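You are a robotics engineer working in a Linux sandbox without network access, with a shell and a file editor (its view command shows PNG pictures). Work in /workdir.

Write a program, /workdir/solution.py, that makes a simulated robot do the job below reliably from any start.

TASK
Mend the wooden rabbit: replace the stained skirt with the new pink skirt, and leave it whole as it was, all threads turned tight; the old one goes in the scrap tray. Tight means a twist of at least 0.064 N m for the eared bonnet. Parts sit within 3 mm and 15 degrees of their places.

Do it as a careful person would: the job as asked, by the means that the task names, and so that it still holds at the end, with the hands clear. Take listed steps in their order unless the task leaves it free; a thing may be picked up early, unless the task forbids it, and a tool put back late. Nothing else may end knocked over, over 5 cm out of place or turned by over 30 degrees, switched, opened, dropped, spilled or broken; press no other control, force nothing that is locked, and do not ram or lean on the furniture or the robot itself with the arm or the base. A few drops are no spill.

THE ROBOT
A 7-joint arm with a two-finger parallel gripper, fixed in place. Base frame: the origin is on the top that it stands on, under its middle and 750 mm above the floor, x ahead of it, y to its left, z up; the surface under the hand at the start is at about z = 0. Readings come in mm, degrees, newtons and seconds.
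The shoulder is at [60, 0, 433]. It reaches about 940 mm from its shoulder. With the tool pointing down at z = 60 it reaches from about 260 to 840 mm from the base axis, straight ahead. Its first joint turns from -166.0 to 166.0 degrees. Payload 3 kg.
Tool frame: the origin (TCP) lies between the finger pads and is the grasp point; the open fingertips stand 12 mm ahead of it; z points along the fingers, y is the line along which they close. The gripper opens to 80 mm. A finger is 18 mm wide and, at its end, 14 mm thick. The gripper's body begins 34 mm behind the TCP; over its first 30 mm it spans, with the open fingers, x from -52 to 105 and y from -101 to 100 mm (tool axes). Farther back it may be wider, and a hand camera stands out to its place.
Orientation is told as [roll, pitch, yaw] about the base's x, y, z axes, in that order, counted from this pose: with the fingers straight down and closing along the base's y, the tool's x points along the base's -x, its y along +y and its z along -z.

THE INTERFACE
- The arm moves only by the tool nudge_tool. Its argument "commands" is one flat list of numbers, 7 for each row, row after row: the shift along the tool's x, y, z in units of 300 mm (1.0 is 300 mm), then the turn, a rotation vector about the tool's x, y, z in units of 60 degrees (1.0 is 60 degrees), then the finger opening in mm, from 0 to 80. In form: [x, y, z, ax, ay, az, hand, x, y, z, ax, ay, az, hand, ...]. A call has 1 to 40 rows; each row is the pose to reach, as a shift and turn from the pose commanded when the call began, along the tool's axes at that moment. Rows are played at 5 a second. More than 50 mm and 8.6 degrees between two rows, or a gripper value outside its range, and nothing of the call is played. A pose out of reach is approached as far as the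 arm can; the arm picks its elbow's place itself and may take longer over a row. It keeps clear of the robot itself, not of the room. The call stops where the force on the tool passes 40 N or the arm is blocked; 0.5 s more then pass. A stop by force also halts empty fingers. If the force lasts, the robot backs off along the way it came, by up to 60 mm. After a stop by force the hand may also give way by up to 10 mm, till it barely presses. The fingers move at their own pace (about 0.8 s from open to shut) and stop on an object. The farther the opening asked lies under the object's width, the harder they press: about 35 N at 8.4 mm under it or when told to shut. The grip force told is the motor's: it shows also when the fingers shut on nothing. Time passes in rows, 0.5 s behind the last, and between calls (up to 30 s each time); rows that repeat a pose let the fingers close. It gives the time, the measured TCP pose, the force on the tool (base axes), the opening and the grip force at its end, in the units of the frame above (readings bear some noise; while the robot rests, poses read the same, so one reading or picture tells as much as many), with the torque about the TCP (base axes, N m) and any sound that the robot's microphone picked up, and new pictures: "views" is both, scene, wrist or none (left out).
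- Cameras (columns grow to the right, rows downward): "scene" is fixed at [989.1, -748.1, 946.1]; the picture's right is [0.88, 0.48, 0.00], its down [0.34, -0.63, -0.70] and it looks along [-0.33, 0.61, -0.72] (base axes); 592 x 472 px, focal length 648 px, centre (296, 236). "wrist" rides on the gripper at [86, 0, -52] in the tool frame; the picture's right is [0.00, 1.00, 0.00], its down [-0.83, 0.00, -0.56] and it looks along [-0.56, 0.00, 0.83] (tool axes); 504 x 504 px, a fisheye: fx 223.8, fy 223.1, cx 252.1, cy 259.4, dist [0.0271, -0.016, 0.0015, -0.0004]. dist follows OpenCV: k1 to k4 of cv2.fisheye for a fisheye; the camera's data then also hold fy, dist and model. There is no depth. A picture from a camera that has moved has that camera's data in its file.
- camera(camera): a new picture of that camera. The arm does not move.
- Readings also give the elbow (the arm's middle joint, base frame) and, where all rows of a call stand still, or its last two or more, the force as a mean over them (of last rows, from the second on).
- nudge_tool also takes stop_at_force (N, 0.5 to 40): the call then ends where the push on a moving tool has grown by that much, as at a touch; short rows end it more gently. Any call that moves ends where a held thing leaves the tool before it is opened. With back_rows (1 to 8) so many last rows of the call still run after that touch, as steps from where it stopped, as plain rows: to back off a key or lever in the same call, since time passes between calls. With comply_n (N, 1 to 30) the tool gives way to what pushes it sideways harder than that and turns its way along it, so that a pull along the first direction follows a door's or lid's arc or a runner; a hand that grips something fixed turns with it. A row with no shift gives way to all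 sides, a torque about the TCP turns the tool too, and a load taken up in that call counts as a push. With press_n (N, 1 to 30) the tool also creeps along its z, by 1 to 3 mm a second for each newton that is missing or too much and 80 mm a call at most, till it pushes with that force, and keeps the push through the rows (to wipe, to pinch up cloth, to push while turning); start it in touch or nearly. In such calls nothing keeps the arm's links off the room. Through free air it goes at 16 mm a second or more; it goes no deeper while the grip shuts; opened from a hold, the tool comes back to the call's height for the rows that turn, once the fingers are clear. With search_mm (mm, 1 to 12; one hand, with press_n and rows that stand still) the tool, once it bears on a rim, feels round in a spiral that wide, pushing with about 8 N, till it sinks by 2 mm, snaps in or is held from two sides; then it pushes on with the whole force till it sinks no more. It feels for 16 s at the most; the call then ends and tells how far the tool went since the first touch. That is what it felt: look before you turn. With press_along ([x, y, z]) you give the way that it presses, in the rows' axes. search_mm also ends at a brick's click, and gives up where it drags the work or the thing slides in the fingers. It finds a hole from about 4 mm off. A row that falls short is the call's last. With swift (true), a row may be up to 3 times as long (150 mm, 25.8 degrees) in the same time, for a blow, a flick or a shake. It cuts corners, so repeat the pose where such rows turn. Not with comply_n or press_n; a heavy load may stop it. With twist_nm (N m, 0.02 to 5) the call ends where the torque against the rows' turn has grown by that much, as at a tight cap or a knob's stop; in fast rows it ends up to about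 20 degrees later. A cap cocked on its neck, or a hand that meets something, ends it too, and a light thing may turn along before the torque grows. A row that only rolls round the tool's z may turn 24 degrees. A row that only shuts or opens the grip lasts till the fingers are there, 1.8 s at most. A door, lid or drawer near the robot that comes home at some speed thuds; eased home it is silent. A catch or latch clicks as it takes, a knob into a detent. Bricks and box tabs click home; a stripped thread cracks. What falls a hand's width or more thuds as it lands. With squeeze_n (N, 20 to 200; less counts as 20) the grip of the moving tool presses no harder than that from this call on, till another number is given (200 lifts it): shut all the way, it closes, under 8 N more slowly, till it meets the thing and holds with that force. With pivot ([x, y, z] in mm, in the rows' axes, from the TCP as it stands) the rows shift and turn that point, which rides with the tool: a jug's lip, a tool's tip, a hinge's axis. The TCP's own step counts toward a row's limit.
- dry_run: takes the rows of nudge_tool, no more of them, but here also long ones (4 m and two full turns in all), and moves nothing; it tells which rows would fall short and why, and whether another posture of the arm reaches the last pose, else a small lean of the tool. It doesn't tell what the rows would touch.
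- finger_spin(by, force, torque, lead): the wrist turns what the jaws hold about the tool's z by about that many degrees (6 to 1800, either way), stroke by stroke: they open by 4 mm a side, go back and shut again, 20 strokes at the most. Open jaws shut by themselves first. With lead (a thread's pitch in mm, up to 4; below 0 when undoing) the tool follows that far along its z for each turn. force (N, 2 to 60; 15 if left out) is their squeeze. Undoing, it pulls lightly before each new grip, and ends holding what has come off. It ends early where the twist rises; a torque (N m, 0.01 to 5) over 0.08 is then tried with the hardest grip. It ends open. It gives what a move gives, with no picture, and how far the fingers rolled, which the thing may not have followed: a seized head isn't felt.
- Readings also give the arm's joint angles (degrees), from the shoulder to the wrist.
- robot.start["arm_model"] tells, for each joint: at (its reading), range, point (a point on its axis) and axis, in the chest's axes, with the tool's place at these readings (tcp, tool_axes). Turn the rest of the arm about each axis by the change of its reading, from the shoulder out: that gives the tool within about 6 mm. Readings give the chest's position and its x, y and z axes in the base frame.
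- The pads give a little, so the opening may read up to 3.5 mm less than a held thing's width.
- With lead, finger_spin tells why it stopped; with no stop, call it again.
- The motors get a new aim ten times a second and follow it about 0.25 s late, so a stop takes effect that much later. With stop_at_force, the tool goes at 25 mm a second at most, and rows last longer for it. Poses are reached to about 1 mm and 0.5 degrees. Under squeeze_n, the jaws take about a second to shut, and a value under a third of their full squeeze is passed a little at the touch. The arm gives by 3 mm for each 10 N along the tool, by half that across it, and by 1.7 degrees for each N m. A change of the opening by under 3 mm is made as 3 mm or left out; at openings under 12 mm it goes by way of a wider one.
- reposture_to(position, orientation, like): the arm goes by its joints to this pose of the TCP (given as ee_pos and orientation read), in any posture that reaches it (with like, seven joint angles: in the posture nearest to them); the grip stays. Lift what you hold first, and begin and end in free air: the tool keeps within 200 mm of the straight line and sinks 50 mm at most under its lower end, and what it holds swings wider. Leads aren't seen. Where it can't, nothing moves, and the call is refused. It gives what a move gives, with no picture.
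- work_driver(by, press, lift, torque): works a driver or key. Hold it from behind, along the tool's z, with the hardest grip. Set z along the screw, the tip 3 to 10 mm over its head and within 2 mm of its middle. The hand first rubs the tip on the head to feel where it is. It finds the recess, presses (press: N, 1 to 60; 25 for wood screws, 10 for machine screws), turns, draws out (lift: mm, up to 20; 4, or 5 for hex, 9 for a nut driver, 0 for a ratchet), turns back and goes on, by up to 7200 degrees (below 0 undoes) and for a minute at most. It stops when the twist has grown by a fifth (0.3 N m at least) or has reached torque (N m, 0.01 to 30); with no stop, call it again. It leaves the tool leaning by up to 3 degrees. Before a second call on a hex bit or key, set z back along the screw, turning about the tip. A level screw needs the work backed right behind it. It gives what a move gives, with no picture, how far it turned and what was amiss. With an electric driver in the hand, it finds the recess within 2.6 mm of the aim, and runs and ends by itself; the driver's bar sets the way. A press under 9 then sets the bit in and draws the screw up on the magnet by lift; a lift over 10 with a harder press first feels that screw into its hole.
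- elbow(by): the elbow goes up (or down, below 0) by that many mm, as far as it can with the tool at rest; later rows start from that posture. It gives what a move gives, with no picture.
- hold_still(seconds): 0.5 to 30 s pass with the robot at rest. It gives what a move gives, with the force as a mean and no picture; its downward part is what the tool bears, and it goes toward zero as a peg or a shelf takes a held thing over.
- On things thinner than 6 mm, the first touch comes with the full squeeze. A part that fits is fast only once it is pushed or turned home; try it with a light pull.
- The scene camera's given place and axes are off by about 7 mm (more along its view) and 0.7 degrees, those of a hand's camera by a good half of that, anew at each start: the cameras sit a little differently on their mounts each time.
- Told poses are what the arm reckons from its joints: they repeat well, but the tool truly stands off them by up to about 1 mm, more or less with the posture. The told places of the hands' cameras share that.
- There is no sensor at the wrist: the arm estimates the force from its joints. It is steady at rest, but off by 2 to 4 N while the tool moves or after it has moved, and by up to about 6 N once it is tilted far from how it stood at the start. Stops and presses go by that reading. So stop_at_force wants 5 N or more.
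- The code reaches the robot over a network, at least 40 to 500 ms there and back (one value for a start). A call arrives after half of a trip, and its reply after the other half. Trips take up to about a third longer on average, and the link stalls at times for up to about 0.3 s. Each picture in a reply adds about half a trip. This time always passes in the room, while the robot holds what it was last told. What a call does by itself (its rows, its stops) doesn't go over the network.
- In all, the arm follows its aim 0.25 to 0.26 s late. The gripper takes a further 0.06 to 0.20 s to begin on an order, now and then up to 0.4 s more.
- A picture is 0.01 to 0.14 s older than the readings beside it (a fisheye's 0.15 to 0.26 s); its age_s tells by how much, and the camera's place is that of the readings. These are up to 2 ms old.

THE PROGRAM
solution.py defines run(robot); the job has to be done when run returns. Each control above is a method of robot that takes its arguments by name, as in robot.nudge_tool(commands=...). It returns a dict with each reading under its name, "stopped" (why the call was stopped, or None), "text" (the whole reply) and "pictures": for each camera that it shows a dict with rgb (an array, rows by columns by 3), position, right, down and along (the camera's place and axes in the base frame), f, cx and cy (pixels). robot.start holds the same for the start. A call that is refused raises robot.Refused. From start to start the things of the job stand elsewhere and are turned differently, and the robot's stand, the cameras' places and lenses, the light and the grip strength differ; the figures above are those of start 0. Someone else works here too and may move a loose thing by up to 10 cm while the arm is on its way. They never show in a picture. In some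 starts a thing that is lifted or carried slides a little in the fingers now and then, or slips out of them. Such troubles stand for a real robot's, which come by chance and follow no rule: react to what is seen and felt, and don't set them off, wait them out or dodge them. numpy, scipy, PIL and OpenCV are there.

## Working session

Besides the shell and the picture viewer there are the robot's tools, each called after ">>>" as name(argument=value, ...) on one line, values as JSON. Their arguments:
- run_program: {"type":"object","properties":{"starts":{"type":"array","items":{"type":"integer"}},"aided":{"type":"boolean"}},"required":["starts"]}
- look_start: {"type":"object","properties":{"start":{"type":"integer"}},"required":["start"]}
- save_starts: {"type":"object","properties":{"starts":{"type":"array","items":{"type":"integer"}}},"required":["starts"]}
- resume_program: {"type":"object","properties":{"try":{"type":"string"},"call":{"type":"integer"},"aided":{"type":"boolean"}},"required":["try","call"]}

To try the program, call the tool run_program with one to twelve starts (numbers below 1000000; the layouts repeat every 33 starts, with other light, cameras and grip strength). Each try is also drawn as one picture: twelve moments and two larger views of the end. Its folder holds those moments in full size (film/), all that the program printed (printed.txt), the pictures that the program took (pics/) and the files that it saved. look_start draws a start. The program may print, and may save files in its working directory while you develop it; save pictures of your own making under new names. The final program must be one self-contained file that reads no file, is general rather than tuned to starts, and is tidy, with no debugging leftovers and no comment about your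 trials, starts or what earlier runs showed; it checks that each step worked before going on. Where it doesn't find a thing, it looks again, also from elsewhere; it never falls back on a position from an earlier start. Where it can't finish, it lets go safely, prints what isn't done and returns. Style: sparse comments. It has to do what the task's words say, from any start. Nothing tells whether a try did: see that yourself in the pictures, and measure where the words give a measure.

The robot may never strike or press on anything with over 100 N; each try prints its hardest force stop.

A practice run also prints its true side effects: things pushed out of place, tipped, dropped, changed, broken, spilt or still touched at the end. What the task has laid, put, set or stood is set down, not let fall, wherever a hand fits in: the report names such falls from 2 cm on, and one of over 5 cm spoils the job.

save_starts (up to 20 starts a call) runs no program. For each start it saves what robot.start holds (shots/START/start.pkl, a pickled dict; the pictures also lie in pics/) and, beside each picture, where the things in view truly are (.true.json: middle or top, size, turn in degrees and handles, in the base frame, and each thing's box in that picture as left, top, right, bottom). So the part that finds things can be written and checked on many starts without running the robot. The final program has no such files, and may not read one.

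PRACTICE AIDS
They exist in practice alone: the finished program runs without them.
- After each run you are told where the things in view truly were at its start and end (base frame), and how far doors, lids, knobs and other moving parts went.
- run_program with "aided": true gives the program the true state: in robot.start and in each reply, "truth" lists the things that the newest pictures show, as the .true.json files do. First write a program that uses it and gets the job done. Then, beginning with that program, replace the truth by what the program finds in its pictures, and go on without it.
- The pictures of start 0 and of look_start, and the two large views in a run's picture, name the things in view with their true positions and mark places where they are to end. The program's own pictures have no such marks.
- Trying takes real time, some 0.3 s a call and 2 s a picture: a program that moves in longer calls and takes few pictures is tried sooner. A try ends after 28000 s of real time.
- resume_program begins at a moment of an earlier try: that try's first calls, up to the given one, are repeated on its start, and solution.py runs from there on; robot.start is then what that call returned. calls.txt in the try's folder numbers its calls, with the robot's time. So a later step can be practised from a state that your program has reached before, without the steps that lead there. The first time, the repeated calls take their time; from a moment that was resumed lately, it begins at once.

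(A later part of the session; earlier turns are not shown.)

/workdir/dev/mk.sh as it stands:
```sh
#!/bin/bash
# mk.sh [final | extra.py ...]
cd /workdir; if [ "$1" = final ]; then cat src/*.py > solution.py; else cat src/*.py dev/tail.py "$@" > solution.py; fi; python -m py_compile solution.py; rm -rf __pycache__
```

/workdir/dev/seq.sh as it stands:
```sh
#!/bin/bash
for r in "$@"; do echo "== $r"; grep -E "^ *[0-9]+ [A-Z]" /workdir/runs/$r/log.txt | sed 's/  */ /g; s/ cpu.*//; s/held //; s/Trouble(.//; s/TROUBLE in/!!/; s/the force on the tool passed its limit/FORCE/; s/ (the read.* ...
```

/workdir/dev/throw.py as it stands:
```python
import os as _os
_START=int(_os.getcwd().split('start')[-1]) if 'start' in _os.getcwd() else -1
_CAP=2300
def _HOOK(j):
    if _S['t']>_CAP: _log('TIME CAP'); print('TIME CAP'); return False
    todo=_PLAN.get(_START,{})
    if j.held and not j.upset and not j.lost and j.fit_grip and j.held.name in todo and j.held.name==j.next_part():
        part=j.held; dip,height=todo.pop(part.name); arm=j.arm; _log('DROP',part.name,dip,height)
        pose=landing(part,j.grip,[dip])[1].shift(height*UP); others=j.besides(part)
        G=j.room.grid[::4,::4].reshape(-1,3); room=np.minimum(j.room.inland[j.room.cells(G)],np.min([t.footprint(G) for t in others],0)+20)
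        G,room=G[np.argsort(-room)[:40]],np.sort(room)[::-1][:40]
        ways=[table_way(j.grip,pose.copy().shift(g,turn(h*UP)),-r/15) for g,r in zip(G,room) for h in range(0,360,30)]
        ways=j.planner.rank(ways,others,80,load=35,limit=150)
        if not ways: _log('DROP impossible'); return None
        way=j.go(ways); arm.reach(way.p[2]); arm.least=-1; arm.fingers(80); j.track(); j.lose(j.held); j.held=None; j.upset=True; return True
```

>>> resume_program(try="048_start121", call=595, aided=true)

```text
start 121: the program ran to its end; ended at 1474 s after 119 calls; force stops 0; side effects: none; picture: runs/049_start121/film.png
truly, at the start (base frame, mm): rabbit stand middle [666.0, -183.0, 86.0], turned 96.0 degrees; pink skirt middle [734.0, -20.0, 25.0], turned -17.0 degrees; blue bodice middle [669.0, -183.0, 91.0], turned 96.0 degrees; ruff collar middle [666.0, -183.0, 115.0], turned 96.0 degrees; wooden rabbit head middle [669.0, -183.0, 140.0], turned 96.0 degrees; eared bonnet middle [666.0, -183.0, 194.0], turned 96.0 degrees; stained skirt middle [666.0, -183.0, 47.0], turned 96.0 degrees; scrap tray top [660.0, 125.0, 4.0], turned 90.0 degrees; ball of yarn middle [379.0, 67.0, 104.0], turned -70.0 degrees; ball of yarn middle [427.0, 153.0, 55.0], turned 99.0 degrees; ball of yarn middle [320.0, 137.0, 48.0], turned -94.0 degrees; wicker basket middle [390.0, 70.0, 43.0], turned -82.0 degrees; ball of yarn middle [448.0, 1.0, 49.0], turned -83.0 degrees; ball of yarn middle [337.0, -14.0, 53.0], turned 110.0 degrees; doll ear middle [269.0, -163.0, 224.0], turned to 0.1 degrees (shut -60.0, open 60.0)
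truly, at the end (base frame, mm): rabbit stand middle [673.0, -177.0, 86.0], turned 89.0 degrees; pink skirt middle [674.0, -177.0, 47.0], turned 8.0 degrees; blue bodice middle [677.0, -178.0, 91.0], turned 89.0 degrees; ruff collar middle [674.0, -178.0, 115.0], turned 89.0 degrees; wooden rabbit head middle [677.0, -178.0, 140.0], turned 89.0 degrees; eared bonnet middle [673.0, -177.0, 194.0], turned 87.0 degrees; stained skirt middle [642.0, 111.0, 29.0], turned 55.0 degrees; scrap tray top [660.0, 125.0, 4.0], turned 90.0 degrees; doll ear middle [269.0, -163.0, 224.0], turned to 0.1 degrees (shut -60.0, open 60.0); ball of yarn middle [448.0, 1.0, 49.0], turned -83.0 degrees; ball of yarn middle [379.0, 67.0, 104.0], turned -70.0 degrees; doll ear middle [195.0, -161.0, 224.0], turned to 0.1 degrees (shut -60.0, open 60.0); far doll arm middle [297.0, -209.0, 67.0], turned to 0.0 degrees (shut -40.0, open 170.0); ball of yarn middle [337.0, -14.0, 53.0], turned 110.0 degrees; felt rabbit doll middle [230.0, -211.0, 106.0], turned -90.0 degrees; lace roll middle [335.0, -299.0, 18.0], turned -90.0 degrees
truly, parts that move: doll ear turns from -60 (shut) to 60 (open) degrees: 0.1 at the start, 0.1 to 0.1 on the way, 0.1 at the end; doll ear turns from -60 (shut) to 60 (open) degrees: 0.1 at the start, 0.1 to 0.1 on the way, 0.1 at the end; doll ear turns from -60 (shut) to 60 (open) degrees: 0.1 at the start, 0.1 to 0.1 on the way, 0.1 at the end; far doll arm turns from -40 (shut) to 170 (open) degrees: 0 at the start, 0 to 0 on the way, 0 at the end; doll leg turns from -12 (shut) to 85 (open) degrees: -0.1 at the start, -0.1 to -0.1 on the way, -0.1 at the end
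Setback: the bonnet is not tight yet.
```

```bash
cd /workdir; N=3000 dev/seq.sh 049_start121; grep -E "seated|TROUBLE" runs/049_start121/log.txt | cut -c1-140; grep -E "nudge (1[0-9]|2[0-9]|[5-9]) " runs/049_start121/log.txt | cut -c1-160 | head -20
```

```text
== 049_start121
 1251 INSPECT; 1276 TURN_BACK; 1321 INSPECT; 1345 TIGHTEN; 1386 INSPECT; 1408 !! tighten the bonnet is not tight yet'); 1418 TIGHTEN; 1448 INSPECT; 1473 END;

 1276   seated 1.42 2s stand at [ 674 -177    0] err [0.1 0.2 0.1] f -59 df -1 tilt 0/0
 1276   seated 1.33 2s bodice at [ 674 -177   71] err [ 0.9  0.2 -0.6] f -60 df -1 tilt 0/0
 1276   seated 1.39 2s bonnet at [ 674 -177  161] err [-0.1  0.3  0.3] f 44 df -1 tilt 0/0
 1345   seated 1.40 2s stand at [ 673 -177    0] err [ 0.3  0.4 -0. ] f 8 df 0 tilt 0/0
 1345   seated 1.27 2s bodice at [ 673 -177   72] err [ 0.4  0.7 -0.2] f 7 df 0 tilt 0/0
 1345   seated 1.43 2s bonnet at [ 673 -177  161] err [-0.1  0.3  0.4] f -247 df -1 tilt 0/0
 1408   seated 1.39 1s stand at [ 673 -177    0] err [0.4 0.3 0.1] f 8 df -1 tilt 0/0
 1408   seated 1.33 2s bodice at [ 674 -177   72] err [ 0.6  0.5 -0.4] f 7 df 0 tilt 0/0
 1408   seated 1.39 2s bonnet at [ 673 -177  161] err [0.3 0.5 0.4] f 48 df -1 tilt 0/0
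 1408 TROUBLE in tighten Trouble('the bonnet is not tight yet')
 1473   seated 1.38 1s stand at [ 673 -177    0] err [ 0.3 -0.3  0. ] f -1 df 0 tilt 0/0
 1473   seated 1.33 2s bodice at [ 673 -177   71] err [ 0.2  0.7 -0.5] f -1 df -0 tilt 0/0
 1473   seated 1.52 2s bonnet at [ 673 -177  161] err [ 0.1 -0.1 -0.2] f -3 df -0 tilt 0/0
 1294     #617 nudge 13 f7 [674.0, -176.3, 216.1] F [1.5, 0.0, -3.0] Tz 0.15 w 49.9 [ -42   36   28  106  -23   44 -135] 
 1303     #624 nudge 7  [673.2, -176.3, 200.0] F [0.4, 0.2, -4.9] Tz 0.2 w 5.8 [ -48   40   34  106  -31   44 -170] 
 1308     #626 nudge 11  [673.5, -176.0, 200.5] F [1.2, 0.2, -1.8] Tz 0.14 w 49.7 [-16  33   0 108  -1  39  -9] 
 1313     #628 nudge 12  [673.6, -176.8, 200.5] F [-2.1, -0.7, -3.4] Tz 0.04 w 5.8 [-22  33   6 107  -5  39 -36] 
 1320     #631 nudge 16  [673.4, -176.3, 217.0] F [0.7, -0.3, -2.2] Tz 0.08 w 49.6 [ -40   35   26  107  -22   43 -136] 
 1367     #654 nudge 12 f7 [672.7, -176.7, 217.3] F [1.2, 0.1, -0.9] Tz 0.14 w 49.6 [ -62   47   52  105  -46   52 -191] 
 1378     #661 nudge 11  [673.0, -176.8, 200.5] F [2.4, -0.5, 0.4] Tz 0.15 w 5.8 [ -53   42   40  106  -37   46 -131] 
 1384     #664 nudge 10  [673.4, -176.4, 217.6] F [0.0, 0.4, -2.8] Tz 0.06 w 50.0 [ -62   46   51  105  -46   52 -191] 
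 1429     #688 nudge 12 f7 [672.7, -176.9, 216.9] F [0.1, 0.1, -3.1] Tz 0.0 w 50.0 [ -37   34   22  107  -18   42 -142] 
 1441     #695 nudge 19  [673.0, -176.6, 200.1] F [0.1, -0.5, -1.6] Tz 0.24 w 5.8 [-27  34  12 107 -11  40 -96] 
 1447     #698 nudge 8  [672.6, -176.6, 217.5] F [1.7, 1.9, -1.1] Tz 0.08 w 49.8 [ -36   34   21  107  -18   43 -142] 
```

```bash
cd /workdir; cat > dev/r1.py <<'EOF'
_RESUME=('048_start121',545)
def _HOOK(j):
    if not j.held: return False
EOF
dev/mk.sh dev/r1.py
```

```text
(no output)
```

>>> resume_program(try="048_start121", call=545, aided=true)

```text
start 121: the program ran to its end; ended at 1251 s after 50 calls; force stops 0; side effects: none; picture: runs/050_start121/film.png
truly, at the start (base frame, mm): rabbit stand middle [666.0, -183.0, 86.0], turned 96.0 degrees; pink skirt middle [734.0, -20.0, 25.0], turned -17.0 degrees; blue bodice middle [669.0, -183.0, 91.0], turned 96.0 degrees; ruff collar middle [666.0, -183.0, 115.0], turned 96.0 degrees; wooden rabbit head middle [669.0, -183.0, 140.0], turned 96.0 degrees; eared bonnet middle [666.0, -183.0, 194.0], turned 96.0 degrees; stained skirt middle [666.0, -183.0, 47.0], turned 96.0 degrees; scrap tray top [660.0, 125.0, 4.0], turned 90.0 degrees; ball of yarn middle [379.0, 67.0, 104.0], turned -70.0 degrees; ball of yarn middle [427.0, 153.0, 55.0], turned 99.0 degrees; ball of yarn middle [320.0, 137.0, 48.0], turned -94.0 degrees; wicker basket middle [390.0, 70.0, 43.0], turned -82.0 degrees; ball of yarn middle [448.0, 1.0, 49.0], turned -83.0 degrees; ball of yarn middle [337.0, -14.0, 53.0], turned 110.0 degrees; doll ear middle [269.0, -163.0, 224.0], turned to 0.1 degrees (shut -60.0, open 60.0)
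truly, at the end (base frame, mm): rabbit stand middle [668.0, -183.0, 86.0], turned 92.0 degrees; pink skirt middle [669.0, -182.0, 47.0], turned 11.0 degrees; blue bodice middle [672.0, -182.0, 91.0], turned 92.0 degrees; ruff collar middle [669.0, -182.0, 115.0], turned 91.0 degrees; wooden rabbit head middle [672.0, -182.0, 140.0], turned 91.0 degrees; eared bonnet middle [668.0, -183.0, 194.0], turned 135.0 degrees; stained skirt middle [642.0, 111.0, 29.0], turned 55.0 degrees; scrap tray top [660.0, 125.0, 4.0], turned 90.0 degrees; ball of yarn middle [448.0, 1.0, 49.0], turned -83.0 degrees; pink ribbon roll middle [351.0, -336.0, 19.0], turned -90.0 degrees; lace roll middle [335.0, -299.0, 18.0], turned -90.0 degrees; far doll arm middle [297.0, -209.0, 67.0], turned to 0.0 degrees (shut -40.0, open 170.0); doll ear middle [269.0, -163.0, 224.0], turned to 0.1 degrees (shut -60.0, open 60.0); grey ribbon roll middle [310.0, -285.0, 20.0], turned -90.0 degrees; bead-head pin middle [350.0, -469.0, 54.0], turned -90.0 degrees; bead-head pin middle [337.0, -449.0, 53.0], turned -90.0 degrees
truly, parts that move: doll ear turns from -60 (shut) to 60 (open) degrees: 0.1 at the start, 0.1 to 0.1 on the way, 0.1 at the end; doll ear turns from -60 (shut) to 60 (open) degrees: 0.1 at the start, 0.1 to 0.1 on the way, 0.1 at the end; doll ear turns from -60 (shut) to 60 (open) degrees: 0.1 at the start, 0.1 to 0.1 on the way, 0.1 at the end; far doll arm turns from -40 (shut) to 170 (open) degrees: 0 at the start, 0 to 0 on the way, 0 at the end; doll leg turns from -12 (shut) to 85 (open) degrees: -0.1 at the start, -0.1 to -0.1 on the way, -0.1 at the end
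```

```bash
cd /workdir; grep -E "nudge (19|25|26) " runs/050_start121/log.txt | cut -c1-160 | head; echo; grep -E "nudge (19|2[0-9]) " runs/048_start120/log.txt | head -8| cut -c1-160
```

```text
 1185     #571 nudge 26  [666.8, -183.1, 202.3] F [0.3, 1.8, -2.3] Tz 0.04 w 5.7 [-11  33  -7 108   7  39  74] 
 1197     #575 nudge 25  [666.6, -182.9, 202.1] F [1.1, 2.1, -1.5] Tz 0.09 w 5.6 [-10  33  -7 108   7  40  74] 
 1209     #579 nudge 25  [666.9, -182.8, 202.1] F [1.9, 3.7, -0.6] Tz 0.1 w 5.7 [-11  33  -6 108   6  40  74] 
 1221     #583 nudge 25  [667.4, -182.8, 201.2] F [3.1, 3.4, -0.1] Tz 0.13 w 5.6 [-11  33  -6 108   7  40  74] 
 1233     #587 nudge 25  [667.4, -183.0, 200.7] F [2.5, 4.3, -1.0] Tz -0.03 w 5.6 [-10  33  -7 108   7  40  74] 
 1244     #591 nudge 19  [666.2, -183.5, 199.8] F [1.7, 2.8, -1.3] Tz 0.03 w 5.6 [-19  33   2 108  -1  39  29] 

   98     #54 nudge 25  [648.1, -122.3, 201.0] F [0.4, 1.1, 2.8] Tz -0.06 w 5.6 [ -42   33   31  116  -26   38 -176] 
  109     #58 nudge 25  [647.8, -121.9, 201.3] F [2.5, 0.5, 1.8] Tz -0.16 w 5.6 [ -43   33   31  116  -26   38 -176] 
  120     #62 nudge 25  [647.6, -121.4, 201.2] F [1.1, 3.0, 2.8] Tz -0.01 w 5.6 [ -41   32   30  116  -26   38 -176] 
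  131     #66 nudge 25  [647.3, -123.5, 201.4] F [-1.3, -1.8, 3.9] Tz -0.02 w 5.9 [ -42   33   30  115  -26   39 -176] 
  142     #70 nudge 25  [647.6, -123.1, 202.7] F [0.2, -2.5, 3.9] Tz 0.16 w 5.9 [ -42   32   31  116  -26   39 -175] 
  154     #74 nudge 25  [648.1, -122.6, 203.6] F [1.5, 0.5, 1.3] Tz -0.13 w 5.6 [ -43   33   31  115  -26   39 -175] 
  181     #86 nudge 21  [572.9, -168.1, 200.8] F [0.8, 0.8, 1.3] Tz 0.13 w 5.6 [-32  22  13 128  -1  33 -72] 
  186     #88 nudge 20  [527.4, -184.0, 161.7] F [-0.5, 0.5, 3.3] Tz -0.03 w 5.6 [-19  23  -3 133  12  30 -18] 
```

```bash
cd /workdir; cat dev/plan.py; dev/mk.sh dev/throw.py dev/plan.py; rm -rf /tmp/src_051; cp -r src /tmp/src_051; df -h /workdir | tail -1
```

```text
_PLAN={}
/dev/vda        252G   14G   68G  18% /
```

>>> run_program(starts=[128,130,131,132,133,134,140,142,147,162], aided=true)

```text
start 128: the program ran to its end; ended at 1441 s after 697 calls; force stops 0; side effects: none; picture: runs/051_start128/film.png
truly, at the start (base frame, mm): rabbit stand middle [667.0, -26.0, 86.0], turned 107.0 degrees; pink skirt middle [690.0, -155.0, 25.0], turned -136.0 degrees; blue bodice middle [670.0, -25.0, 91.0], turned 107.0 degrees; ruff collar middle [667.0, -26.0, 115.0], turned 107.0 degrees; wooden rabbit head middle [670.0, -25.0, 140.0], turned 107.0 degrees; eared bonnet middle [667.0, -26.0, 194.0], turned 107.0 degrees; stained skirt middle [667.0, -26.0, 47.0], turned 107.0 degrees; scrap tray top [660.0, 125.0, 4.0], turned 90.0 degrees; ball of yarn middle [379.0, 67.0, 104.0], turned -70.0 degrees; ball of yarn middle [427.0, 153.0, 55.0], turned 99.0 degrees; ball of yarn middle [448.0, 1.0, 49.0], turned -83.0 degrees; wicker basket middle [390.0, 70.0, 43.0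], turned -82.0 degrees; ball of yarn middle [320.0, 137.0, 48.0], turned -94.0 degrees; ball of yarn middle [337.0, -14.0, 53.0], turned 110.0 degrees; scrap tray middle [660.0, 125.0, 11.0], turned 90.0 degrees; doll ear middle [269.0, -163.0, 224.0], turned to 0.1 degrees (shut -60.0, open 60.0)
truly, at the end (base frame, mm): rabbit stand middle [668.0, -27.0, 86.0], turned 98.0 degrees; pink skirt middle [669.0, -27.0, 47.0], turned -132.0 degrees; blue bodice middle [671.0, -27.0, 91.0], turned 98.0 degrees; ruff collar middle [668.0, -27.0, 115.0], turned 96.0 degrees; wooden rabbit head middle [671.0, -27.0, 140.0], turned 96.0 degrees; eared bonnet middle [668.0, -27.0, 194.0], turned 97.0 degrees; stained skirt middle [644.0, 138.0, 29.0], turned 120.0 degrees; scrap tray top [660.0, 125.0, 4.0], turned 90.0 degrees; ball of yarn middle [379.0, 67.0, 104.0], turned -70.0 degrees; scrap tray middle [660.0, 125.0, 11.0], turned 90.0 degrees; ball of yarn middle [447.0, 1.0, 49.0], turned -83.0 degrees; ball of yarn middle [427.0, 153.0, 55.0], turned 99.0 degrees; wicker basket middle [390.0, 70.0, 43.0], turned -82.0 degrees; ball of yarn middle [336.0, -14.0, 53.0], turned 109.0 degrees; ball of yarn middle [319.0, 137.0, 48.0], turned -94.0 degrees; doll ear middle [269.0, -163.0, 224.0], turned to 0.1 degrees (shut -60.0, open 60.0)
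truly, parts that move: doll ear turns from -60 (shut) to 60 (open) degrees: 0.1 at the start, 0.1 to 0.1 on the way, 0.1 at the end; doll ear turns from -60 (shut) to 60 (open) degrees: 0.1 at the start, 0.1 to 0.1 on the way, 0.1 at the end; doll ear turns from -60 (shut) to 60 (open) degrees: 0.1 at the start, 0.1 to 0.1 on the way, 0.1 at the end; far doll arm turns from -40 (shut) to 170 (open) degrees: 0 at the start, 0 to 0 on the way, 0 at the end; doll leg turns from -12 (shut) to 85 (open) degrees: -0.1 at the start, -0.1 to -0.1 on the way, -0.1 at the end
Setback: the part slipped in the fingers.

start 130: the program ran to its end; ended at 1018 s after 567 calls; force stops 0; side effects: none; picture: runs/051_start130/film.png
truly, at the start (base frame, mm): rabbit stand middle [731.0, -128.0, 86.0], turned 60.0 degrees; pink skirt middle [707.0, -4.0, 25.0], turned -106.0 degrees; blue bodice middle [734.0, -130.0, 91.0], turned 60.0 degrees; ruff collar middle [731.0, -128.0, 115.0], turned 60.0 degrees; wooden rabbit head middle [734.0, -130.0, 140.0], turned 60.0 degrees; eared bonnet middle [731.0, -128.0, 194.0], turned 60.0 degrees; stained skirt middle [731.0, -128.0, 47.0], turned 60.0 degrees; scrap tray top [660.0, 125.0, 4.0], turned 90.0 degrees; doll ear middle [269.0, -163.0, 224.0], turned to 0.1 degrees (shut -60.0, open 60.0); doll ear middle [195.0, -161.0, 224.0], turned to 0.1 degrees (shut -60.0, open 60.0); ball of yarn middle [379.0, 67.0, 104.0], turned -70.0 degrees; ball of yarn middle [448.0, 1.0, 49.0], turned -83.0 degrees; ball of yarn middle [337.0, -14.0, 53.0], turned 110.0 degrees; far doll arm middle [297.0, -209.0, 67.0], turned to 0.0 degrees (shut -40.0, open 170.0); felt rabbit doll middle [230.0, -211.0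, 106.0], turned -90.0 degrees; wicker basket middle [390.0, 70.0, 43.0], turned -82.0 degrees
truly, at the end (base frame, mm): rabbit stand middle [731.0, -128.0, 86.0], turned 49.0 degrees; pink skirt middle [730.0, -128.0, 47.0], turned -138.0 degrees; blue bodice middle [733.0, -130.0, 91.0], turned 50.0 degrees; ruff collar middle [731.0, -128.0, 115.0], turned 50.0 degrees; wooden rabbit head middle [733.0, -131.0, 140.0], turned 50.0 degrees; eared bonnet middle [731.0, -128.0, 194.0], turned 49.0 degrees; stained skirt middle [642.0, 114.0, 29.0], turned 49.0 degrees; scrap tray top [660.0, 125.0, 4.0], turned 90.0 degrees; scrap tray middle [660.0, 125.0, 11.0], turned 90.0 degrees; ball of yarn middle [448.0, 1.0, 49.0], turned -83.0 degrees; ball of yarn middle [379.0, 67.0, 104.0], turned -70.0 degrees; ball of yarn middle [427.0, 153.0, 55.0], turned 99.0 degrees
truly, parts that move: doll ear turns from -60 (shut) to 60 (open) degrees: 0.1 at the start, 0.1 to 0.1 on the way, 0.1 at the end; doll ear turns from -60 (shut) to 60 (open) degrees: 0.1 at the start, 0.1 to 0.1 on the way, 0.1 at the end; far doll arm turns from -40 (shut) to 170 (open) degrees: 0 at the start, 0 to 0 on the way, 0 at the end; doll ear turns from -60 (shut) to 60 (open) degrees: 0.1 at the start, 0.1 to 0.1 on the way, 0.1 at the end; doll leg turns from -12 (shut) to 85 (open) degrees: -0.1 at the start, -0.1 to -0.1 on the way, -0.1 at the end
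Setback: the head is not where it was.

start 131: the program ran to its end; ended at 1313 s after 607 calls; force stops 0; side effects: none; picture: runs/051_start131/film.png
truly, at the start (base frame, mm): rabbit stand middle [709.0, -57.0, 86.0], turned 112.0 degrees; pink skirt middle [603.0, -171.0, 25.0], turned -179.0 degrees; blue bodice middle [713.0, -56.0, 91.0], turned 112.0 degrees; ruff collar middle [709.0, -57.0, 115.0], turned 112.0 degrees; wooden rabbit head middle [713.0, -56.0, 140.0], turned 112.0 degrees; eared bonnet middle [709.0, -57.0, 194.0], turned 112.0 degrees; stained skirt middle [709.0, -57.0, 47.0], turned 112.0 degrees; scrap tray top [660.0, 125.0, 4.0], turned 90.0 degrees; doll ear middle [269.0, -163.0, 224.0], turned to 0.1 degrees (shut -60.0, open 60.0); ball of yarn middle [379.0, 67.0, 104.0], turned -70.0 degrees; ball of yarn middle [448.0, 1.0, 49.0], turned -83.0 degrees; ball of yarn middle [337.0, -14.0, 53.0], turned 110.0 degrees; doll ear middle [195.0, -161.0, 224.0], turned to 0.1 degrees (shut -60.0, open 60.0); wicker basket middle [390.0, 70.0, 43.0], turned -82.0 degrees; ball of yarn middle [427.0, 153.0, 55.0], turned 99.0 degrees; far doll arm middle [297.0, -209.0, 67.0], turned to 0.0 degrees (shut -40.0, open 170.0)
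truly, at the end (base frame, mm): rabbit stand middle [709.0, -59.0, 86.0], turned 103.0 degrees; pink skirt middle [709.0, -58.0, 47.0], turned -15.0 degrees; blue bodice middle [712.0, -59.0, 91.0], turned 103.0 degrees; ruff collar middle [708.0, -59.0, 115.0], turned 133.0 degrees; wooden rabbit head middle [712.0, -58.0, 140.0], turned 103.0 degrees; eared bonnet middle [709.0, -59.0, 194.0], turned 102.0 degrees; stained skirt middle [643.0, 136.0, 29.0], turned 135.0 degrees; scrap tray top [660.0, 125.0, 4.0], turned 90.0 degrees; ball of yarn middle [448.0, 1.0, 49.0], turned -83.0 degrees; doll ear middle [269.0, -163.0, 224.0], turned to 0.1 degrees (shut -60.0, open 60.0)
truly, parts that move: doll ear turns from -60 (shut) to 60 (open) degrees: 0.1 at the start, 0.1 to 0.1 on the way, 0.1 at the end; doll ear turns from -60 (shut) to 60 (open) degrees: 0.1 at the start, 0.1 to 0.1 on the way, 0.1 at the end; far doll arm turns from -40 (shut) to 170 (open) degrees: 0 at the start, 0 to 0 on the way, 0 at the end; doll ear turns from -60 (shut) to 60 (open) degrees: 0.1 at the start, 0.1 to 0.1 on the way, 0.1 at the end; doll leg turns from -12 (shut) to 85 (open) degrees: -0.1 at the start, -0.1 to -0.1 on the way, -0.1 at the end
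Setback: the part slipped in the fingers.
Setback: the head is not where it was.

start 132: the program ran to its end; ended at 1036 s after 559 calls; force stops 0; side effects: none; picture: runs/051_start132/film.png
truly, at the start (base frame, mm): rabbit stand middle [641.0, -31.0, 86.0], turned 39.0 degrees; pink skirt middle [700.0, -213.0, 25.0], turned 13.0 degrees; blue bodice middle [644.0, -34.0, 91.0], turned 39.0 degrees; ruff collar middle [641.0, -31.0, 115.0], turned 39.0 degrees; wooden rabbit head middle [644.0, -34.0, 140.0], turned 39.0 degrees; eared bonnet middle [641.0, -31.0, 194.0], turned 39.0 degrees; stained skirt middle [641.0, -31.0, 47.0], turned 39.0 degrees; scrap tray top [660.0, 125.0, 4.0], turned 90.0 degrees; doll ear middle [269.0, -163.0, 224.0], turned to 0.1 degrees (shut -60.0, open 60.0); ball of yarn middle [379.0, 67.0, 104.0], turned -70.0 degrees; ball of yarn middle [448.0, 1.0, 49.0], turned -83.0 degrees; doll ear middle [195.0, -161.0, 224.0], turned to 0.1 degrees (shut -60.0, open 60.0); ball of yarn middle [337.0, -14.0, 53.0], turned 110.0 degrees; ball of yarn middle [427.0, 153.0, 55.0], turned 99.0 degrees; wicker basket middle [390.0, 70.0, 43.0], turned -82.0 degrees; far doll arm middle [297.0, -209.0, 67.0], turned to 0.0 degrees (shut -40.0, open 170.0)
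truly, at the end (base frame, mm): rabbit stand middle [645.0, -28.0, 86.0], turned 20.0 degrees; pink skirt middle [646.0, -28.0, 47.0], turned 105.0 degrees; blue bodice middle [646.0, -30.0, 91.0], turned 20.0 degrees; ruff collar middle [645.0, -27.0, 115.0], turned 21.0 degrees; wooden rabbit head middle [646.0, -30.0, 140.0], turned 21.0 degrees; eared bonnet middle [645.0, -28.0, 194.0], turned 19.0 degrees; stained skirt middle [657.0, 121.0, 29.0], turned -8.0 degrees; scrap tray top [660.0, 125.0, 4.0], turned 90.0 degrees; ball of yarn middle [379.0, 67.0, 104.0], turned -70.0 degrees; ball of yarn middle [427.0, 153.0, 55.0], turned 99.0 degrees; ball of yarn middle [448.0, 1.0, 49.0], turned -83.0 degrees; scrap tray middle [660.0, 125.0, 11.0], turned 90.0 degrees; wicker basket middle [390.0, 70.0, 43.0], turned -82.0 degrees; ball of yarn middle [320.0, 137.0, 48.0], turned -94.0 degrees; ball of yarn middle [337.0, -14.0, 53.0], turned 110.0 degrees; doll ear middle [269.0, -163.0, 224.0], turned to 0.1 degrees (shut -60.0, open 60.0)
truly, parts that move: doll ear turns from -60 (shut) to 60 (open) degrees: 0.1 at the start, 0.1 to 0.1 on the way, 0.1 at the end; doll ear turns from -60 (shut) to 60 (open) degrees: 0.1 at the start, 0.1 to 0.1 on the way, 0.1 at the end; far doll arm turns from -40 (shut) to 170 (open) degrees: 0 at the start, 0 to 0 on the way, 0 at the end; doll ear turns from -60 (shut) to 60 (open) degrees: 0.1 at the start, 0.1 to 0.1 on the way, 0.1 at the end; doll leg turns from -12 (shut) to 85 (open) degrees: -0.1 at the start, -0.1 to -0.1 on the way, -0.1 at the end

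start 133: the program ran to its end; ended at 1207 s after 551 calls; force stops 0; side effects: none; picture: runs/051_start133/film.png
truly, at the start (base frame, mm): rabbit stand middle [719.0, -58.0, 86.0], turned 89.0 degrees; pink skirt middle [619.0, -234.0, 25.0], turned 96.0 degrees; blue bodice middle [722.0, -58.0, 91.0], turned 89.0 degrees; ruff collar middle [719.0, -58.0, 115.0], turned 89.0 degrees; wooden rabbit head middle [722.0, -58.0, 140.0], turned 89.0 degrees; eared bonnet middle [719.0, -58.0, 194.0], turned 89.0 degrees; stained skirt middle [719.0, -58.0, 47.0], turned 89.0 degrees; scrap tray top [660.0, 125.0, 4.0], turned 90.0 degrees; doll ear middle [269.0, -163.0, 224.0], turned to 0.1 degrees (shut -60.0, open 60.0); doll ear middle [195.0, -161.0, 224.0], turned to 0.1 degrees (shut -60.0, open 60.0); dome magnet middle [389.0, -538.0, 41.0], turned -90.0 degrees; framed magnet board middle [405.0, -571.0, 64.0], turned -90.0 degrees; pink ribbon roll middle [351.0, -336.0, 19.0], turned -90.0 degrees; crystal magnet middle [388.0, -511.0, 28.0], turned -90.0 degrees; pincushion middle [339.0, -466.0, 17.0], turned -90.0 degrees; felt rabbit doll middle [230.0, -211.0, 106.0], turned -90.0 degrees
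truly, at the end (base frame, mm): rabbit stand middle [717.0, -54.0, 86.0], turned 71.0 degrees; pink skirt middle [717.0, -54.0, 47.0], turned 124.0 degrees; blue bodice middle [720.0, -55.0, 91.0], turned 69.0 degrees; ruff collar middle [717.0, -54.0, 115.0], turned 70.0 degrees; wooden rabbit head middle [720.0, -56.0, 140.0], turned 68.0 degrees; eared bonnet middle [717.0, -54.0, 194.0], turned 69.0 degrees; stained skirt middle [647.0, 113.0, 29.0], turned 91.0 degrees; scrap tray top [660.0, 125.0, 4.0], turned 90.0 degrees; doll ear middle [269.0, -163.0, 224.0], turned to 0.1 degrees (shut -60.0, open 60.0); ball of yarn middle [448.0, 1.0, 49.0], turned -83.0 degrees; ball of yarn middle [379.0, 67.0, 104.0], turned -70.0 degrees; far doll arm middle [297.0, -209.0, 67.0], turned to 0.0 degrees (shut -40.0, open 170.0); ball of yarn middle [337.0, -14.0, 53.0], turned 110.0 degrees
truly, parts that move: doll ear turns from -60 (shut) to 60 (open) degrees: 0.1 at the start, 0.1 to 0.1 on the way, 0.1 at the end; doll ear turns from -60 (shut) to 60 (open) degrees: 0.1 at the start, 0.1 to 0.1 on the way, 0.1 at the end; doll ear turns from -60 (shut) to 60 (open) degrees: 0.1 at the start, 0.1 to 0.1 on the way, 0.1 at the end; far doll arm turns from -40 (shut) to 170 (open) degrees: 0 at the start, 0 to 0 on the way, 0 at the end; doll leg turns from -12 (shut) to 85 (open) degrees: -0.1 at the start, -0.1 to -0.1 on the way, -0.1 at the end

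start 134: the program ran to its end; ended at 1019 s after 541 calls; force stops 0; side effects: none; picture: runs/051_start134/film.png
truly, at the start (base frame, mm): rabbit stand middle [666.0, -167.0, 86.0], turned 70.0 degrees; pink skirt middle [732.0, -22.0, 25.0], turned 62.0 degrees; blue bodice middle [670.0, -168.0, 91.0], turned 70.0 degrees; ruff collar middle [666.0, -167.0, 115.0], turned 70.0 degrees; wooden rabbit head middle [670.0, -168.0, 140.0], turned 70.0 degrees; eared bonnet middle [666.0, -167.0, 194.0], turned 70.0 degrees; stained skirt middle [666.0, -167.0, 47.0], turned 70.0 degrees; scrap tray top [660.0, 125.0, 4.0], turned 90.0 degrees; ball of yarn middle [379.0, 67.0, 104.0], turned -70.0 degrees; ball of yarn middle [427.0, 153.0, 55.0], turned 99.0 degrees; ball of yarn middle [448.0, 1.0, 49.0], turned -83.0 degrees; wicker basket middle [390.0, 70.0, 43.0], turned -82.0 degrees; ball of yarn middle [320.0, 137.0, 48.0], turned -94.0 degrees; ball of yarn middle [337.0, -14.0, 53.0], turned 110.0 degrees; doll ear middle [269.0, -163.0, 224.0], turned to 0.1 degrees (shut -60.0, open 60.0); scrap tray middle [660.0, 125.0, 11.0], turned 90.0 degrees
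truly, at the end (base frame, mm): rabbit stand middle [665.0, -167.0, 86.0], turned 62.0 degrees; pink skirt middle [665.0, -166.0, 47.0], turned -140.0 degrees; blue bodice middle [669.0, -169.0, 91.0], turned 62.0 degrees; ruff collar middle [666.0, -167.0, 115.0], turned 62.0 degrees; wooden rabbit head middle [669.0, -169.0, 140.0], turned 62.0 degrees; eared bonnet middle [665.0, -167.0, 194.0], turned 59.0 degrees; stained skirt middle [648.0, 116.0, 29.0], turned 24.0 degrees; scrap tray top [660.0, 125.0, 4.0], turned 90.0 degrees; scrap tray middle [660.0, 125.0, 11.0], turned 90.0 degrees; ball of yarn middle [448.0, 1.0, 49.0], turned -83.0 degrees; ball of yarn middle [379.0, 67.0, 104.0], turned -70.0 degrees
truly, parts that move: doll ear turns from -60 (shut) to 60 (open) degrees: 0.1 at the start, 0.1 to 0.1 on the way, 0.1 at the end; doll ear turns from -60 (shut) to 60 (open) degrees: 0.1 at the start, 0.1 to 0.1 on the way, 0.1 at the end; doll ear turns from -60 (shut) to 60 (open) degrees: 0.1 at the start, 0.1 to 0.1 on the way, 0.1 at the end; far doll arm turns from -40 (shut) to 170 (open) degrees: 0 at the start, 0 to 0 on the way, 0 at the end; doll leg turns from -12 (shut) to 85 (open) degrees: -0.1 at the start, -0.1 to -0.1 on the way, -0.1 at the end

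start 140: the program ran to its end; ended at 1924 s after 1099 calls; force stops 0; side effects: none; picture: runs/051_start140/film.png
truly, at the start (base frame, mm): rabbit stand middle [332.0, -31.0, 86.0], turned -16.0 degrees; pink skirt middle [261.0, 160.0, 25.0], turned 66.0 degrees; blue bodice middle [331.0, -34.0, 91.0], turned -16.0 degrees; ruff collar middle [332.0, -31.0, 115.0], turned -16.0 degrees; wooden rabbit head middle [331.0, -34.0, 140.0], turned -16.0 degrees; eared bonnet middle [332.0, -31.0, 194.0], turned -16.0 degrees; stained skirt middle [332.0, -31.0, 47.0], turned -16.0 degrees; scrap tray top [575.0, -10.0, 4.0], turned 0.0 degrees
truly, at the end (base frame, mm): rabbit stand middle [330.0, -38.0, 86.0], turned -154.0 degrees; pink skirt middle [329.0, -38.0, 47.0], turned -161.0 degrees; blue bodice middle [327.0, -35.0, 91.0], turned -149.0 degrees; ruff collar middle [330.0, -38.0, 115.0], turned -150.0 degrees; wooden rabbit head middle [328.0, -35.0, 140.0], turned -148.0 degrees; eared bonnet middle [330.0, -38.0, 194.0], turned -154.0 degrees; stained skirt middle [585.0, -29.0, 29.0], turned -54.0 degrees; scrap tray top [575.0, -10.0, 4.0], turned 0.0 degrees; ball of yarn middle [451.0, 202.0, 49.0], turned -173.0 degrees
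truly, parts that move: doll ear turns from -60 (shut) to 60 (open) degrees: 0.1 at the start, 0.1 to 0.1 on the way, 0.1 at the end; doll ear turns from -60 (shut) to 60 (open) degrees: 0.1 at the start, 0.1 to 0.1 on the way, 0.1 at the end; doll ear turns from -60 (shut) to 60 (open) degrees: 0.1 at the start, 0.1 to 0.1 on the way, 0.1 at the end; far doll arm turns from -40 (shut) to 170 (open) degrees: 0 at the start, 0 to 0 on the way, 0 at the end
Setback: the bonnet is not tight yet.
Setback: the bonnet is not tight yet.
Setback: the bonnet is not tight yet.
Setback: the bonnet is not tight yet.
Setback: the bonnet is not tight yet.
Setback: the arm finds no clear way.

start 142: the program ran to its end; ended at 1282 s after 606 calls; force stops 0; side effects: none; picture: runs/051_start142/film.png
truly, at the start (base frame, mm): rabbit stand middle [342.0, -2.0, 86.0], turned -36.0 degrees; pink skirt middle [172.0, 69.0, 25.0], turned -104.0 degrees; blue bodice middle [340.0, -5.0, 91.0], turned -36.0 degrees; ruff collar middle [342.0, -2.0, 115.0], turned -36.0 degrees; wooden rabbit head middle [340.0, -5.0, 140.0], turned -36.0 degrees; eared bonnet middle [342.0, -2.0, 194.0], turned -36.0 degrees; stained skirt middle [342.0, -2.0, 47.0], turned -36.0 degrees; scrap tray top [525.0, -10.0, 4.0], turned 0.0 degrees; scrap tray middle [525.0, -10.0, 11.0], turned 0.0 degrees; ball of yarn middle [401.0, 202.0, 49.0], turned -173.0 degrees; ball of yarn middle [467.0, 270.0, 104.0], turned -160.0 degrees; ball of yarn middle [553.0, 223.0, 55.0], turned 9.0 degrees; wicker basket middle [470.0, 260.0, 43.0], turned -172.0 degrees
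truly, at the end (base frame, mm): rabbit stand middle [343.0, -3.0, 86.0], turned -46.0 degrees; pink skirt middle [342.0, -3.0, 47.0], turned -180.0 degrees; blue bodice middle [340.0, -6.0, 91.0], turned -47.0 degrees; ruff collar middle [342.0, -3.0, 115.0], turned -46.0 degrees; wooden rabbit head middle [340.0, -6.0, 140.0], turned -47.0 degrees; eared bonnet middle [343.0, -3.0, 194.0], turned -46.0 degrees; stained skirt middle [520.0, -22.0, 29.0], turned -86.0 degrees; scrap tray top [525.0, -10.0, 4.0], turned 0.0 degrees; ball of yarn middle [467.0, 270.0, 104.0], turned -160.0 degrees; ball of yarn middle [401.0, 202.0, 49.0], turned -173.0 degrees; ball of yarn middle [553.0, 223.0, 55.0], turned 9.0 degrees; doll ear middle [237.0, 381.0, 224.0], turned to 0.1 degrees (shut -60.0, open 60.0); wicker basket middle [470.0, 260.0, 43.0], turned -172.0 degrees; ball of yarn middle [386.0, 313.0, 53.0], turned 20.0 degrees; ball of yarn middle [537.0, 330.0, 48.0], turned 176.0 degrees; scrap tray middle [525.0, -10.0, 11.0], turned 0.0 degrees
truly, parts that move: doll ear turns from -60 (shut) to 60 (open) degrees: 0.1 at the start, 0.1 to 0.1 on the way, 0.1 at the end; doll ear turns from -60 (shut) to 60 (open) degrees: 0.1 at the start, 0.1 to 0.1 on the way, 0.1 at the end; doll ear turns from -60 (shut) to 60 (open) degrees: 0.1 at the start, 0.1 to 0.1 on the way, 0.1 at the end; far doll arm turns from -40 (shut) to 170 (open) degrees: 0 at the start, 0 to 0 on the way, 0 at the end

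start 147: the program ran to its end; ended at 1182 s after 626 calls; force stops 0; side effects: none; picture: runs/051_start147/film.png
truly, at the start (base frame, mm): rabbit stand middle [269.0, 188.0, 86.0], turned 52.0 degrees; pink skirt middle [146.0, 225.0, 25.0], turned -22.0 degrees; blue bodice middle [272.0, 186.0, 91.0], turned 52.0 degrees; ruff collar middle [269.0, 188.0, 115.0], turned 52.0 degrees; wooden rabbit head middle [272.0, 185.0, 140.0], turned 52.0 degrees; eared bonnet middle [269.0, 188.0, 194.0], turned 52.0 degrees; stained skirt middle [269.0, 188.0, 47.0], turned 52.0 degrees; scrap tray top [343.0, 329.0, 4.0], turned 45.0 degrees; ball of yarn middle [104.0, 486.0, 104.0], turned -115.0 degrees; doll ear middle [-137.0, 402.0, 224.0], turned to 0.1 degrees (shut -60.0, open 60.0); ball of yarn middle [198.0, 513.0, 55.0], turned 54.0 degrees; ball of yarn middle [105.0, 392.0, 49.0], turned -128.0 degrees; ball of yarn middle [111.0, 578.0, 48.0], turned -139.0 degrees; ball of yarn middle [16.0, 459.0, 53.0], turned 65.0 degrees; wicker basket middle [113.0, 481.0, 43.0], turned -127.0 degrees; doll ear middle [-188.0, 455.0, 224.0], turned to 0.1 degrees (shut -60.0, open 60.0)
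truly, at the end (base frame, mm): rabbit stand middle [270.0, 188.0, 86.0], turned 44.0 degrees; pink skirt middle [269.0, 189.0, 47.0], turned 2.0 degrees; blue bodice middle [272.0, 186.0, 91.0], turned 43.0 degrees; ruff collar middle [270.0, 188.0, 115.0], turned 46.0 degrees; wooden rabbit head middle [272.0, 186.0, 140.0], turned 44.0 degrees; eared bonnet middle [270.0, 188.0, 194.0], turned 44.0 degrees; stained skirt middle [348.0, 312.0, 29.0], turned 12.0 degrees; scrap tray top [343.0, 329.0, 4.0], turned 45.0 degrees; scrap tray middle [343.0, 329.0, 11.0], turned 45.0 degrees
truly, parts that move: doll ear turns from -60 (shut) to 60 (open) degrees: 0.1 at the start, 0.1 to 0.1 on the way, 0.1 at the end; doll ear turns from -60 (shut) to 60 (open) degrees: 0.1 at the start, 0.1 to 0.1 on the way, 0.1 at the end; doll ear turns from -60 (shut) to 60 (open) degrees: 0.1 at the start, 0.1 to 0.1 on the way, 0.1 at the end; far doll arm turns from -40 (shut) to 170 (open) degrees: 0 at the start, 0 to 0 on the way, 0 at the end

start 162: the program ran to its end; ended at 1225 s after 607 calls; force stops 0; side effects: none; picture: runs/051_start162/film.png
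truly, at the start (base frame, mm): rabbit stand middle [298.0, -76.0, 86.0], turned -10.0 degrees; pink skirt middle [271.0, 37.0, 25.0], turned -109.0 degrees; blue bodice middle [297.0, -80.0, 91.0], turned -10.0 degrees; ruff collar middle [298.0, -76.0, 115.0], turned -10.0 degrees; wooden rabbit head middle [297.0, -80.0, 140.0], turned -10.0 degrees; eared bonnet middle [298.0, -76.0, 194.0], turned -10.0 degrees; stained skirt middle [298.0, -76.0, 47.0], turned -10.0 degrees; scrap tray top [525.0, -10.0, 4.0], turned 0.0 degrees; ball of yarn middle [467.0, 270.0, 104.0], turned -160.0 degrees; ball of yarn middle [553.0, 223.0, 55.0], turned 9.0 degrees; scrap tray middle [525.0, -10.0, 11.0], turned 0.0 degrees; ball of yarn middle [401.0, 202.0, 49.0], turned -173.0 degrees; wicker basket middle [470.0, 260.0, 43.0], turned -172.0 degrees; ball of yarn middle [537.0, 330.0, 48.0], turned 176.0 degrees; ball of yarn middle [386.0, 313.0, 53.0], turned 20.0 degrees
truly, at the end (base frame, mm): rabbit stand middle [298.0, -77.0, 86.0], turned -18.0 degrees; pink skirt middle [297.0, -77.0, 47.0], turned 143.0 degrees; blue bodice middle [296.0, -81.0, 91.0], turned -19.0 degrees; ruff collar middle [297.0, -77.0, 115.0], turned -22.0 degrees; wooden rabbit head middle [296.0, -81.0, 140.0], turned -17.0 degrees; eared bonnet middle [298.0, -77.0, 194.0], turned -18.0 degrees; stained skirt middle [515.0, 3.0, 29.0], turned 115.0 degrees; scrap tray top [525.0, -10.0, 4.0], turned 0.0 degrees
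truly, parts that move: doll ear turns from -60 (shut) to 60 (open) degrees: 0.1 at the start, 0.1 to 0.1 on the way, 0.1 at the end; doll ear turns from -60 (shut) to 60 (open) degrees: 0.1 at the start, 0.1 to 0.1 on the way, 0.1 at the end; doll ear turns from -60 (shut) to 60 (open) degrees: 0.1 at the start, 0.1 to 0.1 on the way, 0.1 at the end; far doll arm turns from -40 (shut) to 170 (open) degrees: 0 at the start, 0 to 0 on the way, 0 at the end
```

```bash
cd /workdir; N=3000 dev/seq.sh 051_start140; awk '$1>950' runs/051_start140/log.txt | grep -E "seated|TROUBLE|TIGHTEN|TURN_BACK" | cut -c1-140 | awk '{$1=$1}1'
```

```text
== 051_start140
 0 SURVEY; 54 TAKE_OFF bonnet; 156 PARK bonnet; 211 INSPECT; 224 TAKE_OFF head; 254 PARK head; 289 TAKE_OFF collar; 317 PARK collar; 348 TAKE_OFF bodice; 377 PARK bodice; 419 TAKE_OFF old; 454 SCRAP old; 486 FETCH pink; 516 PARK pink; 573 FETCH pink; 600 PUT_ON pink; 646 FETCH bodice; 669 PUT_ON bodice; 718 FETCH collar; 741 PUT_ON collar; 776 FETCH head; 799 PUT_ON head; 830 INSPECT; 843 FETCH bonnet; 868 PUT_ON bonnet; 986 INSPECT; 1008 TIGHTEN; 1042 INSPECT; 1063 !! tighten the bonnet is not tight yet'); 1072 TIGHTEN; 1097 INSPECT; 1122 !! tighten the bonnet is not tight yet'); 1130 TIGHTEN; 1167 INSPECT; 1188 !! tighten the bonnet is not tight yet'); 1196 TURN_BACK; 1236 INSPECT; 1252 TIGHTEN; 1297 INSPECT; 1318 !! tighten the bonnet is not tight yet'); 1326 TURN_BACK; 1361 INSPECT; 1382 TIGHTEN; 1426 INSPECT; 1456 !! tighten the bonnet is not tight yet'); 1464 TURN_BACK; 1499 INSPECT; 1527 TIGHTEN; 1571 INSPECT; 1571 !! inspect the arm finds no clear way'); 1571 !! tighten the arm finds no clear way'); 1582 INSPECT; 1601 TIGHTEN; 1633 INSPECT; 1650 TAKE_OFF bonnet; 1754 PUT_ON bonnet; 1843 INSPECT; 1860 TIGHTEN; 1897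 INSPECT; 1924 END;

1008 seated 1.48 1s stand at [333 -31 1] err [ 0.6 -0.3 0.6] f -105 df 0 tilt 0/0
1008 seated 1.35 2s bodice at [333 -32 71] err [-0.1 -0.6 -0.7] f -105 df 1 tilt 0/0
1008 seated 1.51 2s bonnet at [332 -31 161] err [ 0.4 -0.4 0.4] f -65 df -0 tilt 0/0
1008 TIGHTEN cpu 100
1063 seated 1.49 1s stand at [334 -33 1] err [-0.4 -0.1 0.7] f -108 df 0 tilt 0/0
1063 seated 1.37 2s bodice at [334 -34 72] err [-0.3 -1.4 -0.3] f -108 df 0 tilt 0/0
1063 seated 1.51 2s bonnet at [334 -33 161] err [-0.5 -0.2 0.3] f -116 df -1 tilt 0/0
1063 TROUBLE in tighten Trouble('the bonnet is not tight yet')
1072 TIGHTEN cpu 108
1122 seated 1.43 1s stand at [334 -33 1] err [ 0.7 -0.3 0.8] f -109 df -0 tilt 0/0
1122 seated 1.30 2s bodice at [334 -33 72] err [-0.2 -1.2 -0.1] f -110 df 1 tilt 0/0
1122 seated 1.50 2s bonnet at [334 -33 162] err [ 0.9 -0.2 0.6] f -126 df -2 tilt 0/0
1122 TROUBLE in tighten Trouble('the bonnet is not tight yet')
1130 TIGHTEN cpu 116
1188 seated 1.43 1s stand at [333 -33 0] err [-0.4 -0.3 -0.4] f -229 df -0 tilt 0/0
1188 seated 1.44 2s bodice at [332 -34 71] err [ 0.5 -0.5 -0.6] f -228 df -0 tilt 0/0
1188 seated 1.59 2s bonnet at [332 -33 161] err [-0.6 -0.4 -0.2] f -246 df 0 tilt 0/0
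1188 TROUBLE in tighten Trouble('the bonnet is not tight yet')
1196 TURN_BACK cpu 124
1252 seated 1.46 1s stand at [331 -34 0] err [ 0.2 -0. 0.4] f -102 df 0 tilt 0/0
1252 seated 1.33 2s bodice at [331 -35 71] err [-0.4 -0.5 -0.6] f -101 df 1 tilt 0/0
1252 seated 1.49 2s bonnet at [331 -34 161] err [-0.1 -0.1 0.1] f -118 df -1 tilt 0/0
1252 TIGHTEN cpu 132
1318 seated 1.44 1s stand at [331 -34 0] err [ 0.3 -0.1 0.3] f -225 df 0 tilt 0/0
1318 seated 1.39 2s bodice at [331 -34 72] err [-0. 0.2 -0.2] f -221 df -0 tilt 0/0
1318 seated 1.57 2s bonnet at [331 -34 161] err [ 0.2 -0.2 0.3] f -241 df -1 tilt 0/0
1318 TROUBLE in tighten Trouble('the bonnet is not tight yet')
1326 TURN_BACK cpu 140
1382 seated 1.45 1s stand at [330 -35 0] err [ 0.2 -1.1 -0.1] f -102 df -0 tilt 0/0
1382 seated 1.37 2s bodice at [330 -35 71] err [-0.2 -1.2 -1.1] f -99 df 1 tilt 0/0
1382 seated 1.56 2s bonnet at [330 -35 161] err [-0.1 -1. -0.2] f -119 df 0 tilt 0/0
1382 TIGHTEN cpu 147
1456 seated 1.45 1s stand at [330 -35 0] err [ 0.4 -0.2 0. ] f -225 df -1 tilt 0/0
1456 seated 1.39 2s bodice at [330 -35 72] err [ 0. -0.6 -0.3] f -222 df -0 tilt 0/0
1456 seated 1.52 2s bonnet at [330 -35 161] err [ 0.2 -0.2 -0.1] f -242 df 1 tilt 0/0
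1456 TROUBLE in tighten Trouble('the bonnet is not tight yet')
1464 TURN_BACK cpu 158
1527 seated 1.44 1s stand at [329 -36 0] err [-0.2 -1.1 -0.3] f -101 df 0 tilt 0/0
1527 seated 1.39 2s bodice at [329 -36 71] err [-0.4 -1.3 -1. ] f -97 df 0 tilt 0/0
1527 seated 1.54 2s bonnet at [329 -36 161] err [-0.3 -1.1 -0.3] f -117 df -2 tilt 0/0
1527 TIGHTEN cpu 166
1571 TROUBLE in inspect Trouble('the arm finds no clear way')
1571 TROUBLE in tighten Trouble('the arm finds no clear way')
1601 seated 1.50 1s stand at [327 -36 0] err [-0.5 -0.5 0.1] f -224 df 0 tilt 0/0
1601 seated 1.44 1s bodice at [328 -37 71] err [-0.5 -0.2 -0.6] f -220 df 0 tilt 0/0
1601 seated 1.55 2s bonnet at [328 -37 161] err [-0.3 -0.5 -0.2] f -240 df 1 tilt 0/0
1601 TIGHTEN cpu 179
1650 seated 1.47 1s stand at [329 -36 0] err [-0.4 0.1 -0.2] f -233 df 1 tilt 0/0
1650 seated 1.45 2s bodice at [328 -36 71] err [-0.2 -0.3 -0.6] f -229 df 1 tilt 0/0
1650 seated 1.53 2s bonnet at [329 -36 161] err [-0.4 -0.2 -0.2] f -249 df -1 tilt 0/0
1860 seated 1.48 1s stand at [329 -38 0] err [-0.8 -0.4 -0. ] f -233 df -1 tilt 0/0
1860 seated 1.44 2s bodice at [329 -39 72] err [-0.4 -0.6 -0.3] f -229 df 0 tilt 0/0
1860 seated 1.60 2s bonnet at [329 -39 161] err [-0.5 -0.5 -0. ] f -191 df -0 tilt 0/0
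1860 TIGHTEN cpu 195
1924 seated 1.51 1s stand at [329 -39 0] err [-0.8 -0.5 0.5] f -244 df -1 tilt 0/0
1924 seated 1.37 2s bodice at [329 -39 72] err [ 0. -0.3 -0.1] f -239 df 0 tilt 0/0
1924 seated 1.57 2s bonnet at [329 -39 161] err [-0.7 -0.8 -0.1] f -244 df 0 tilt 0/0
```

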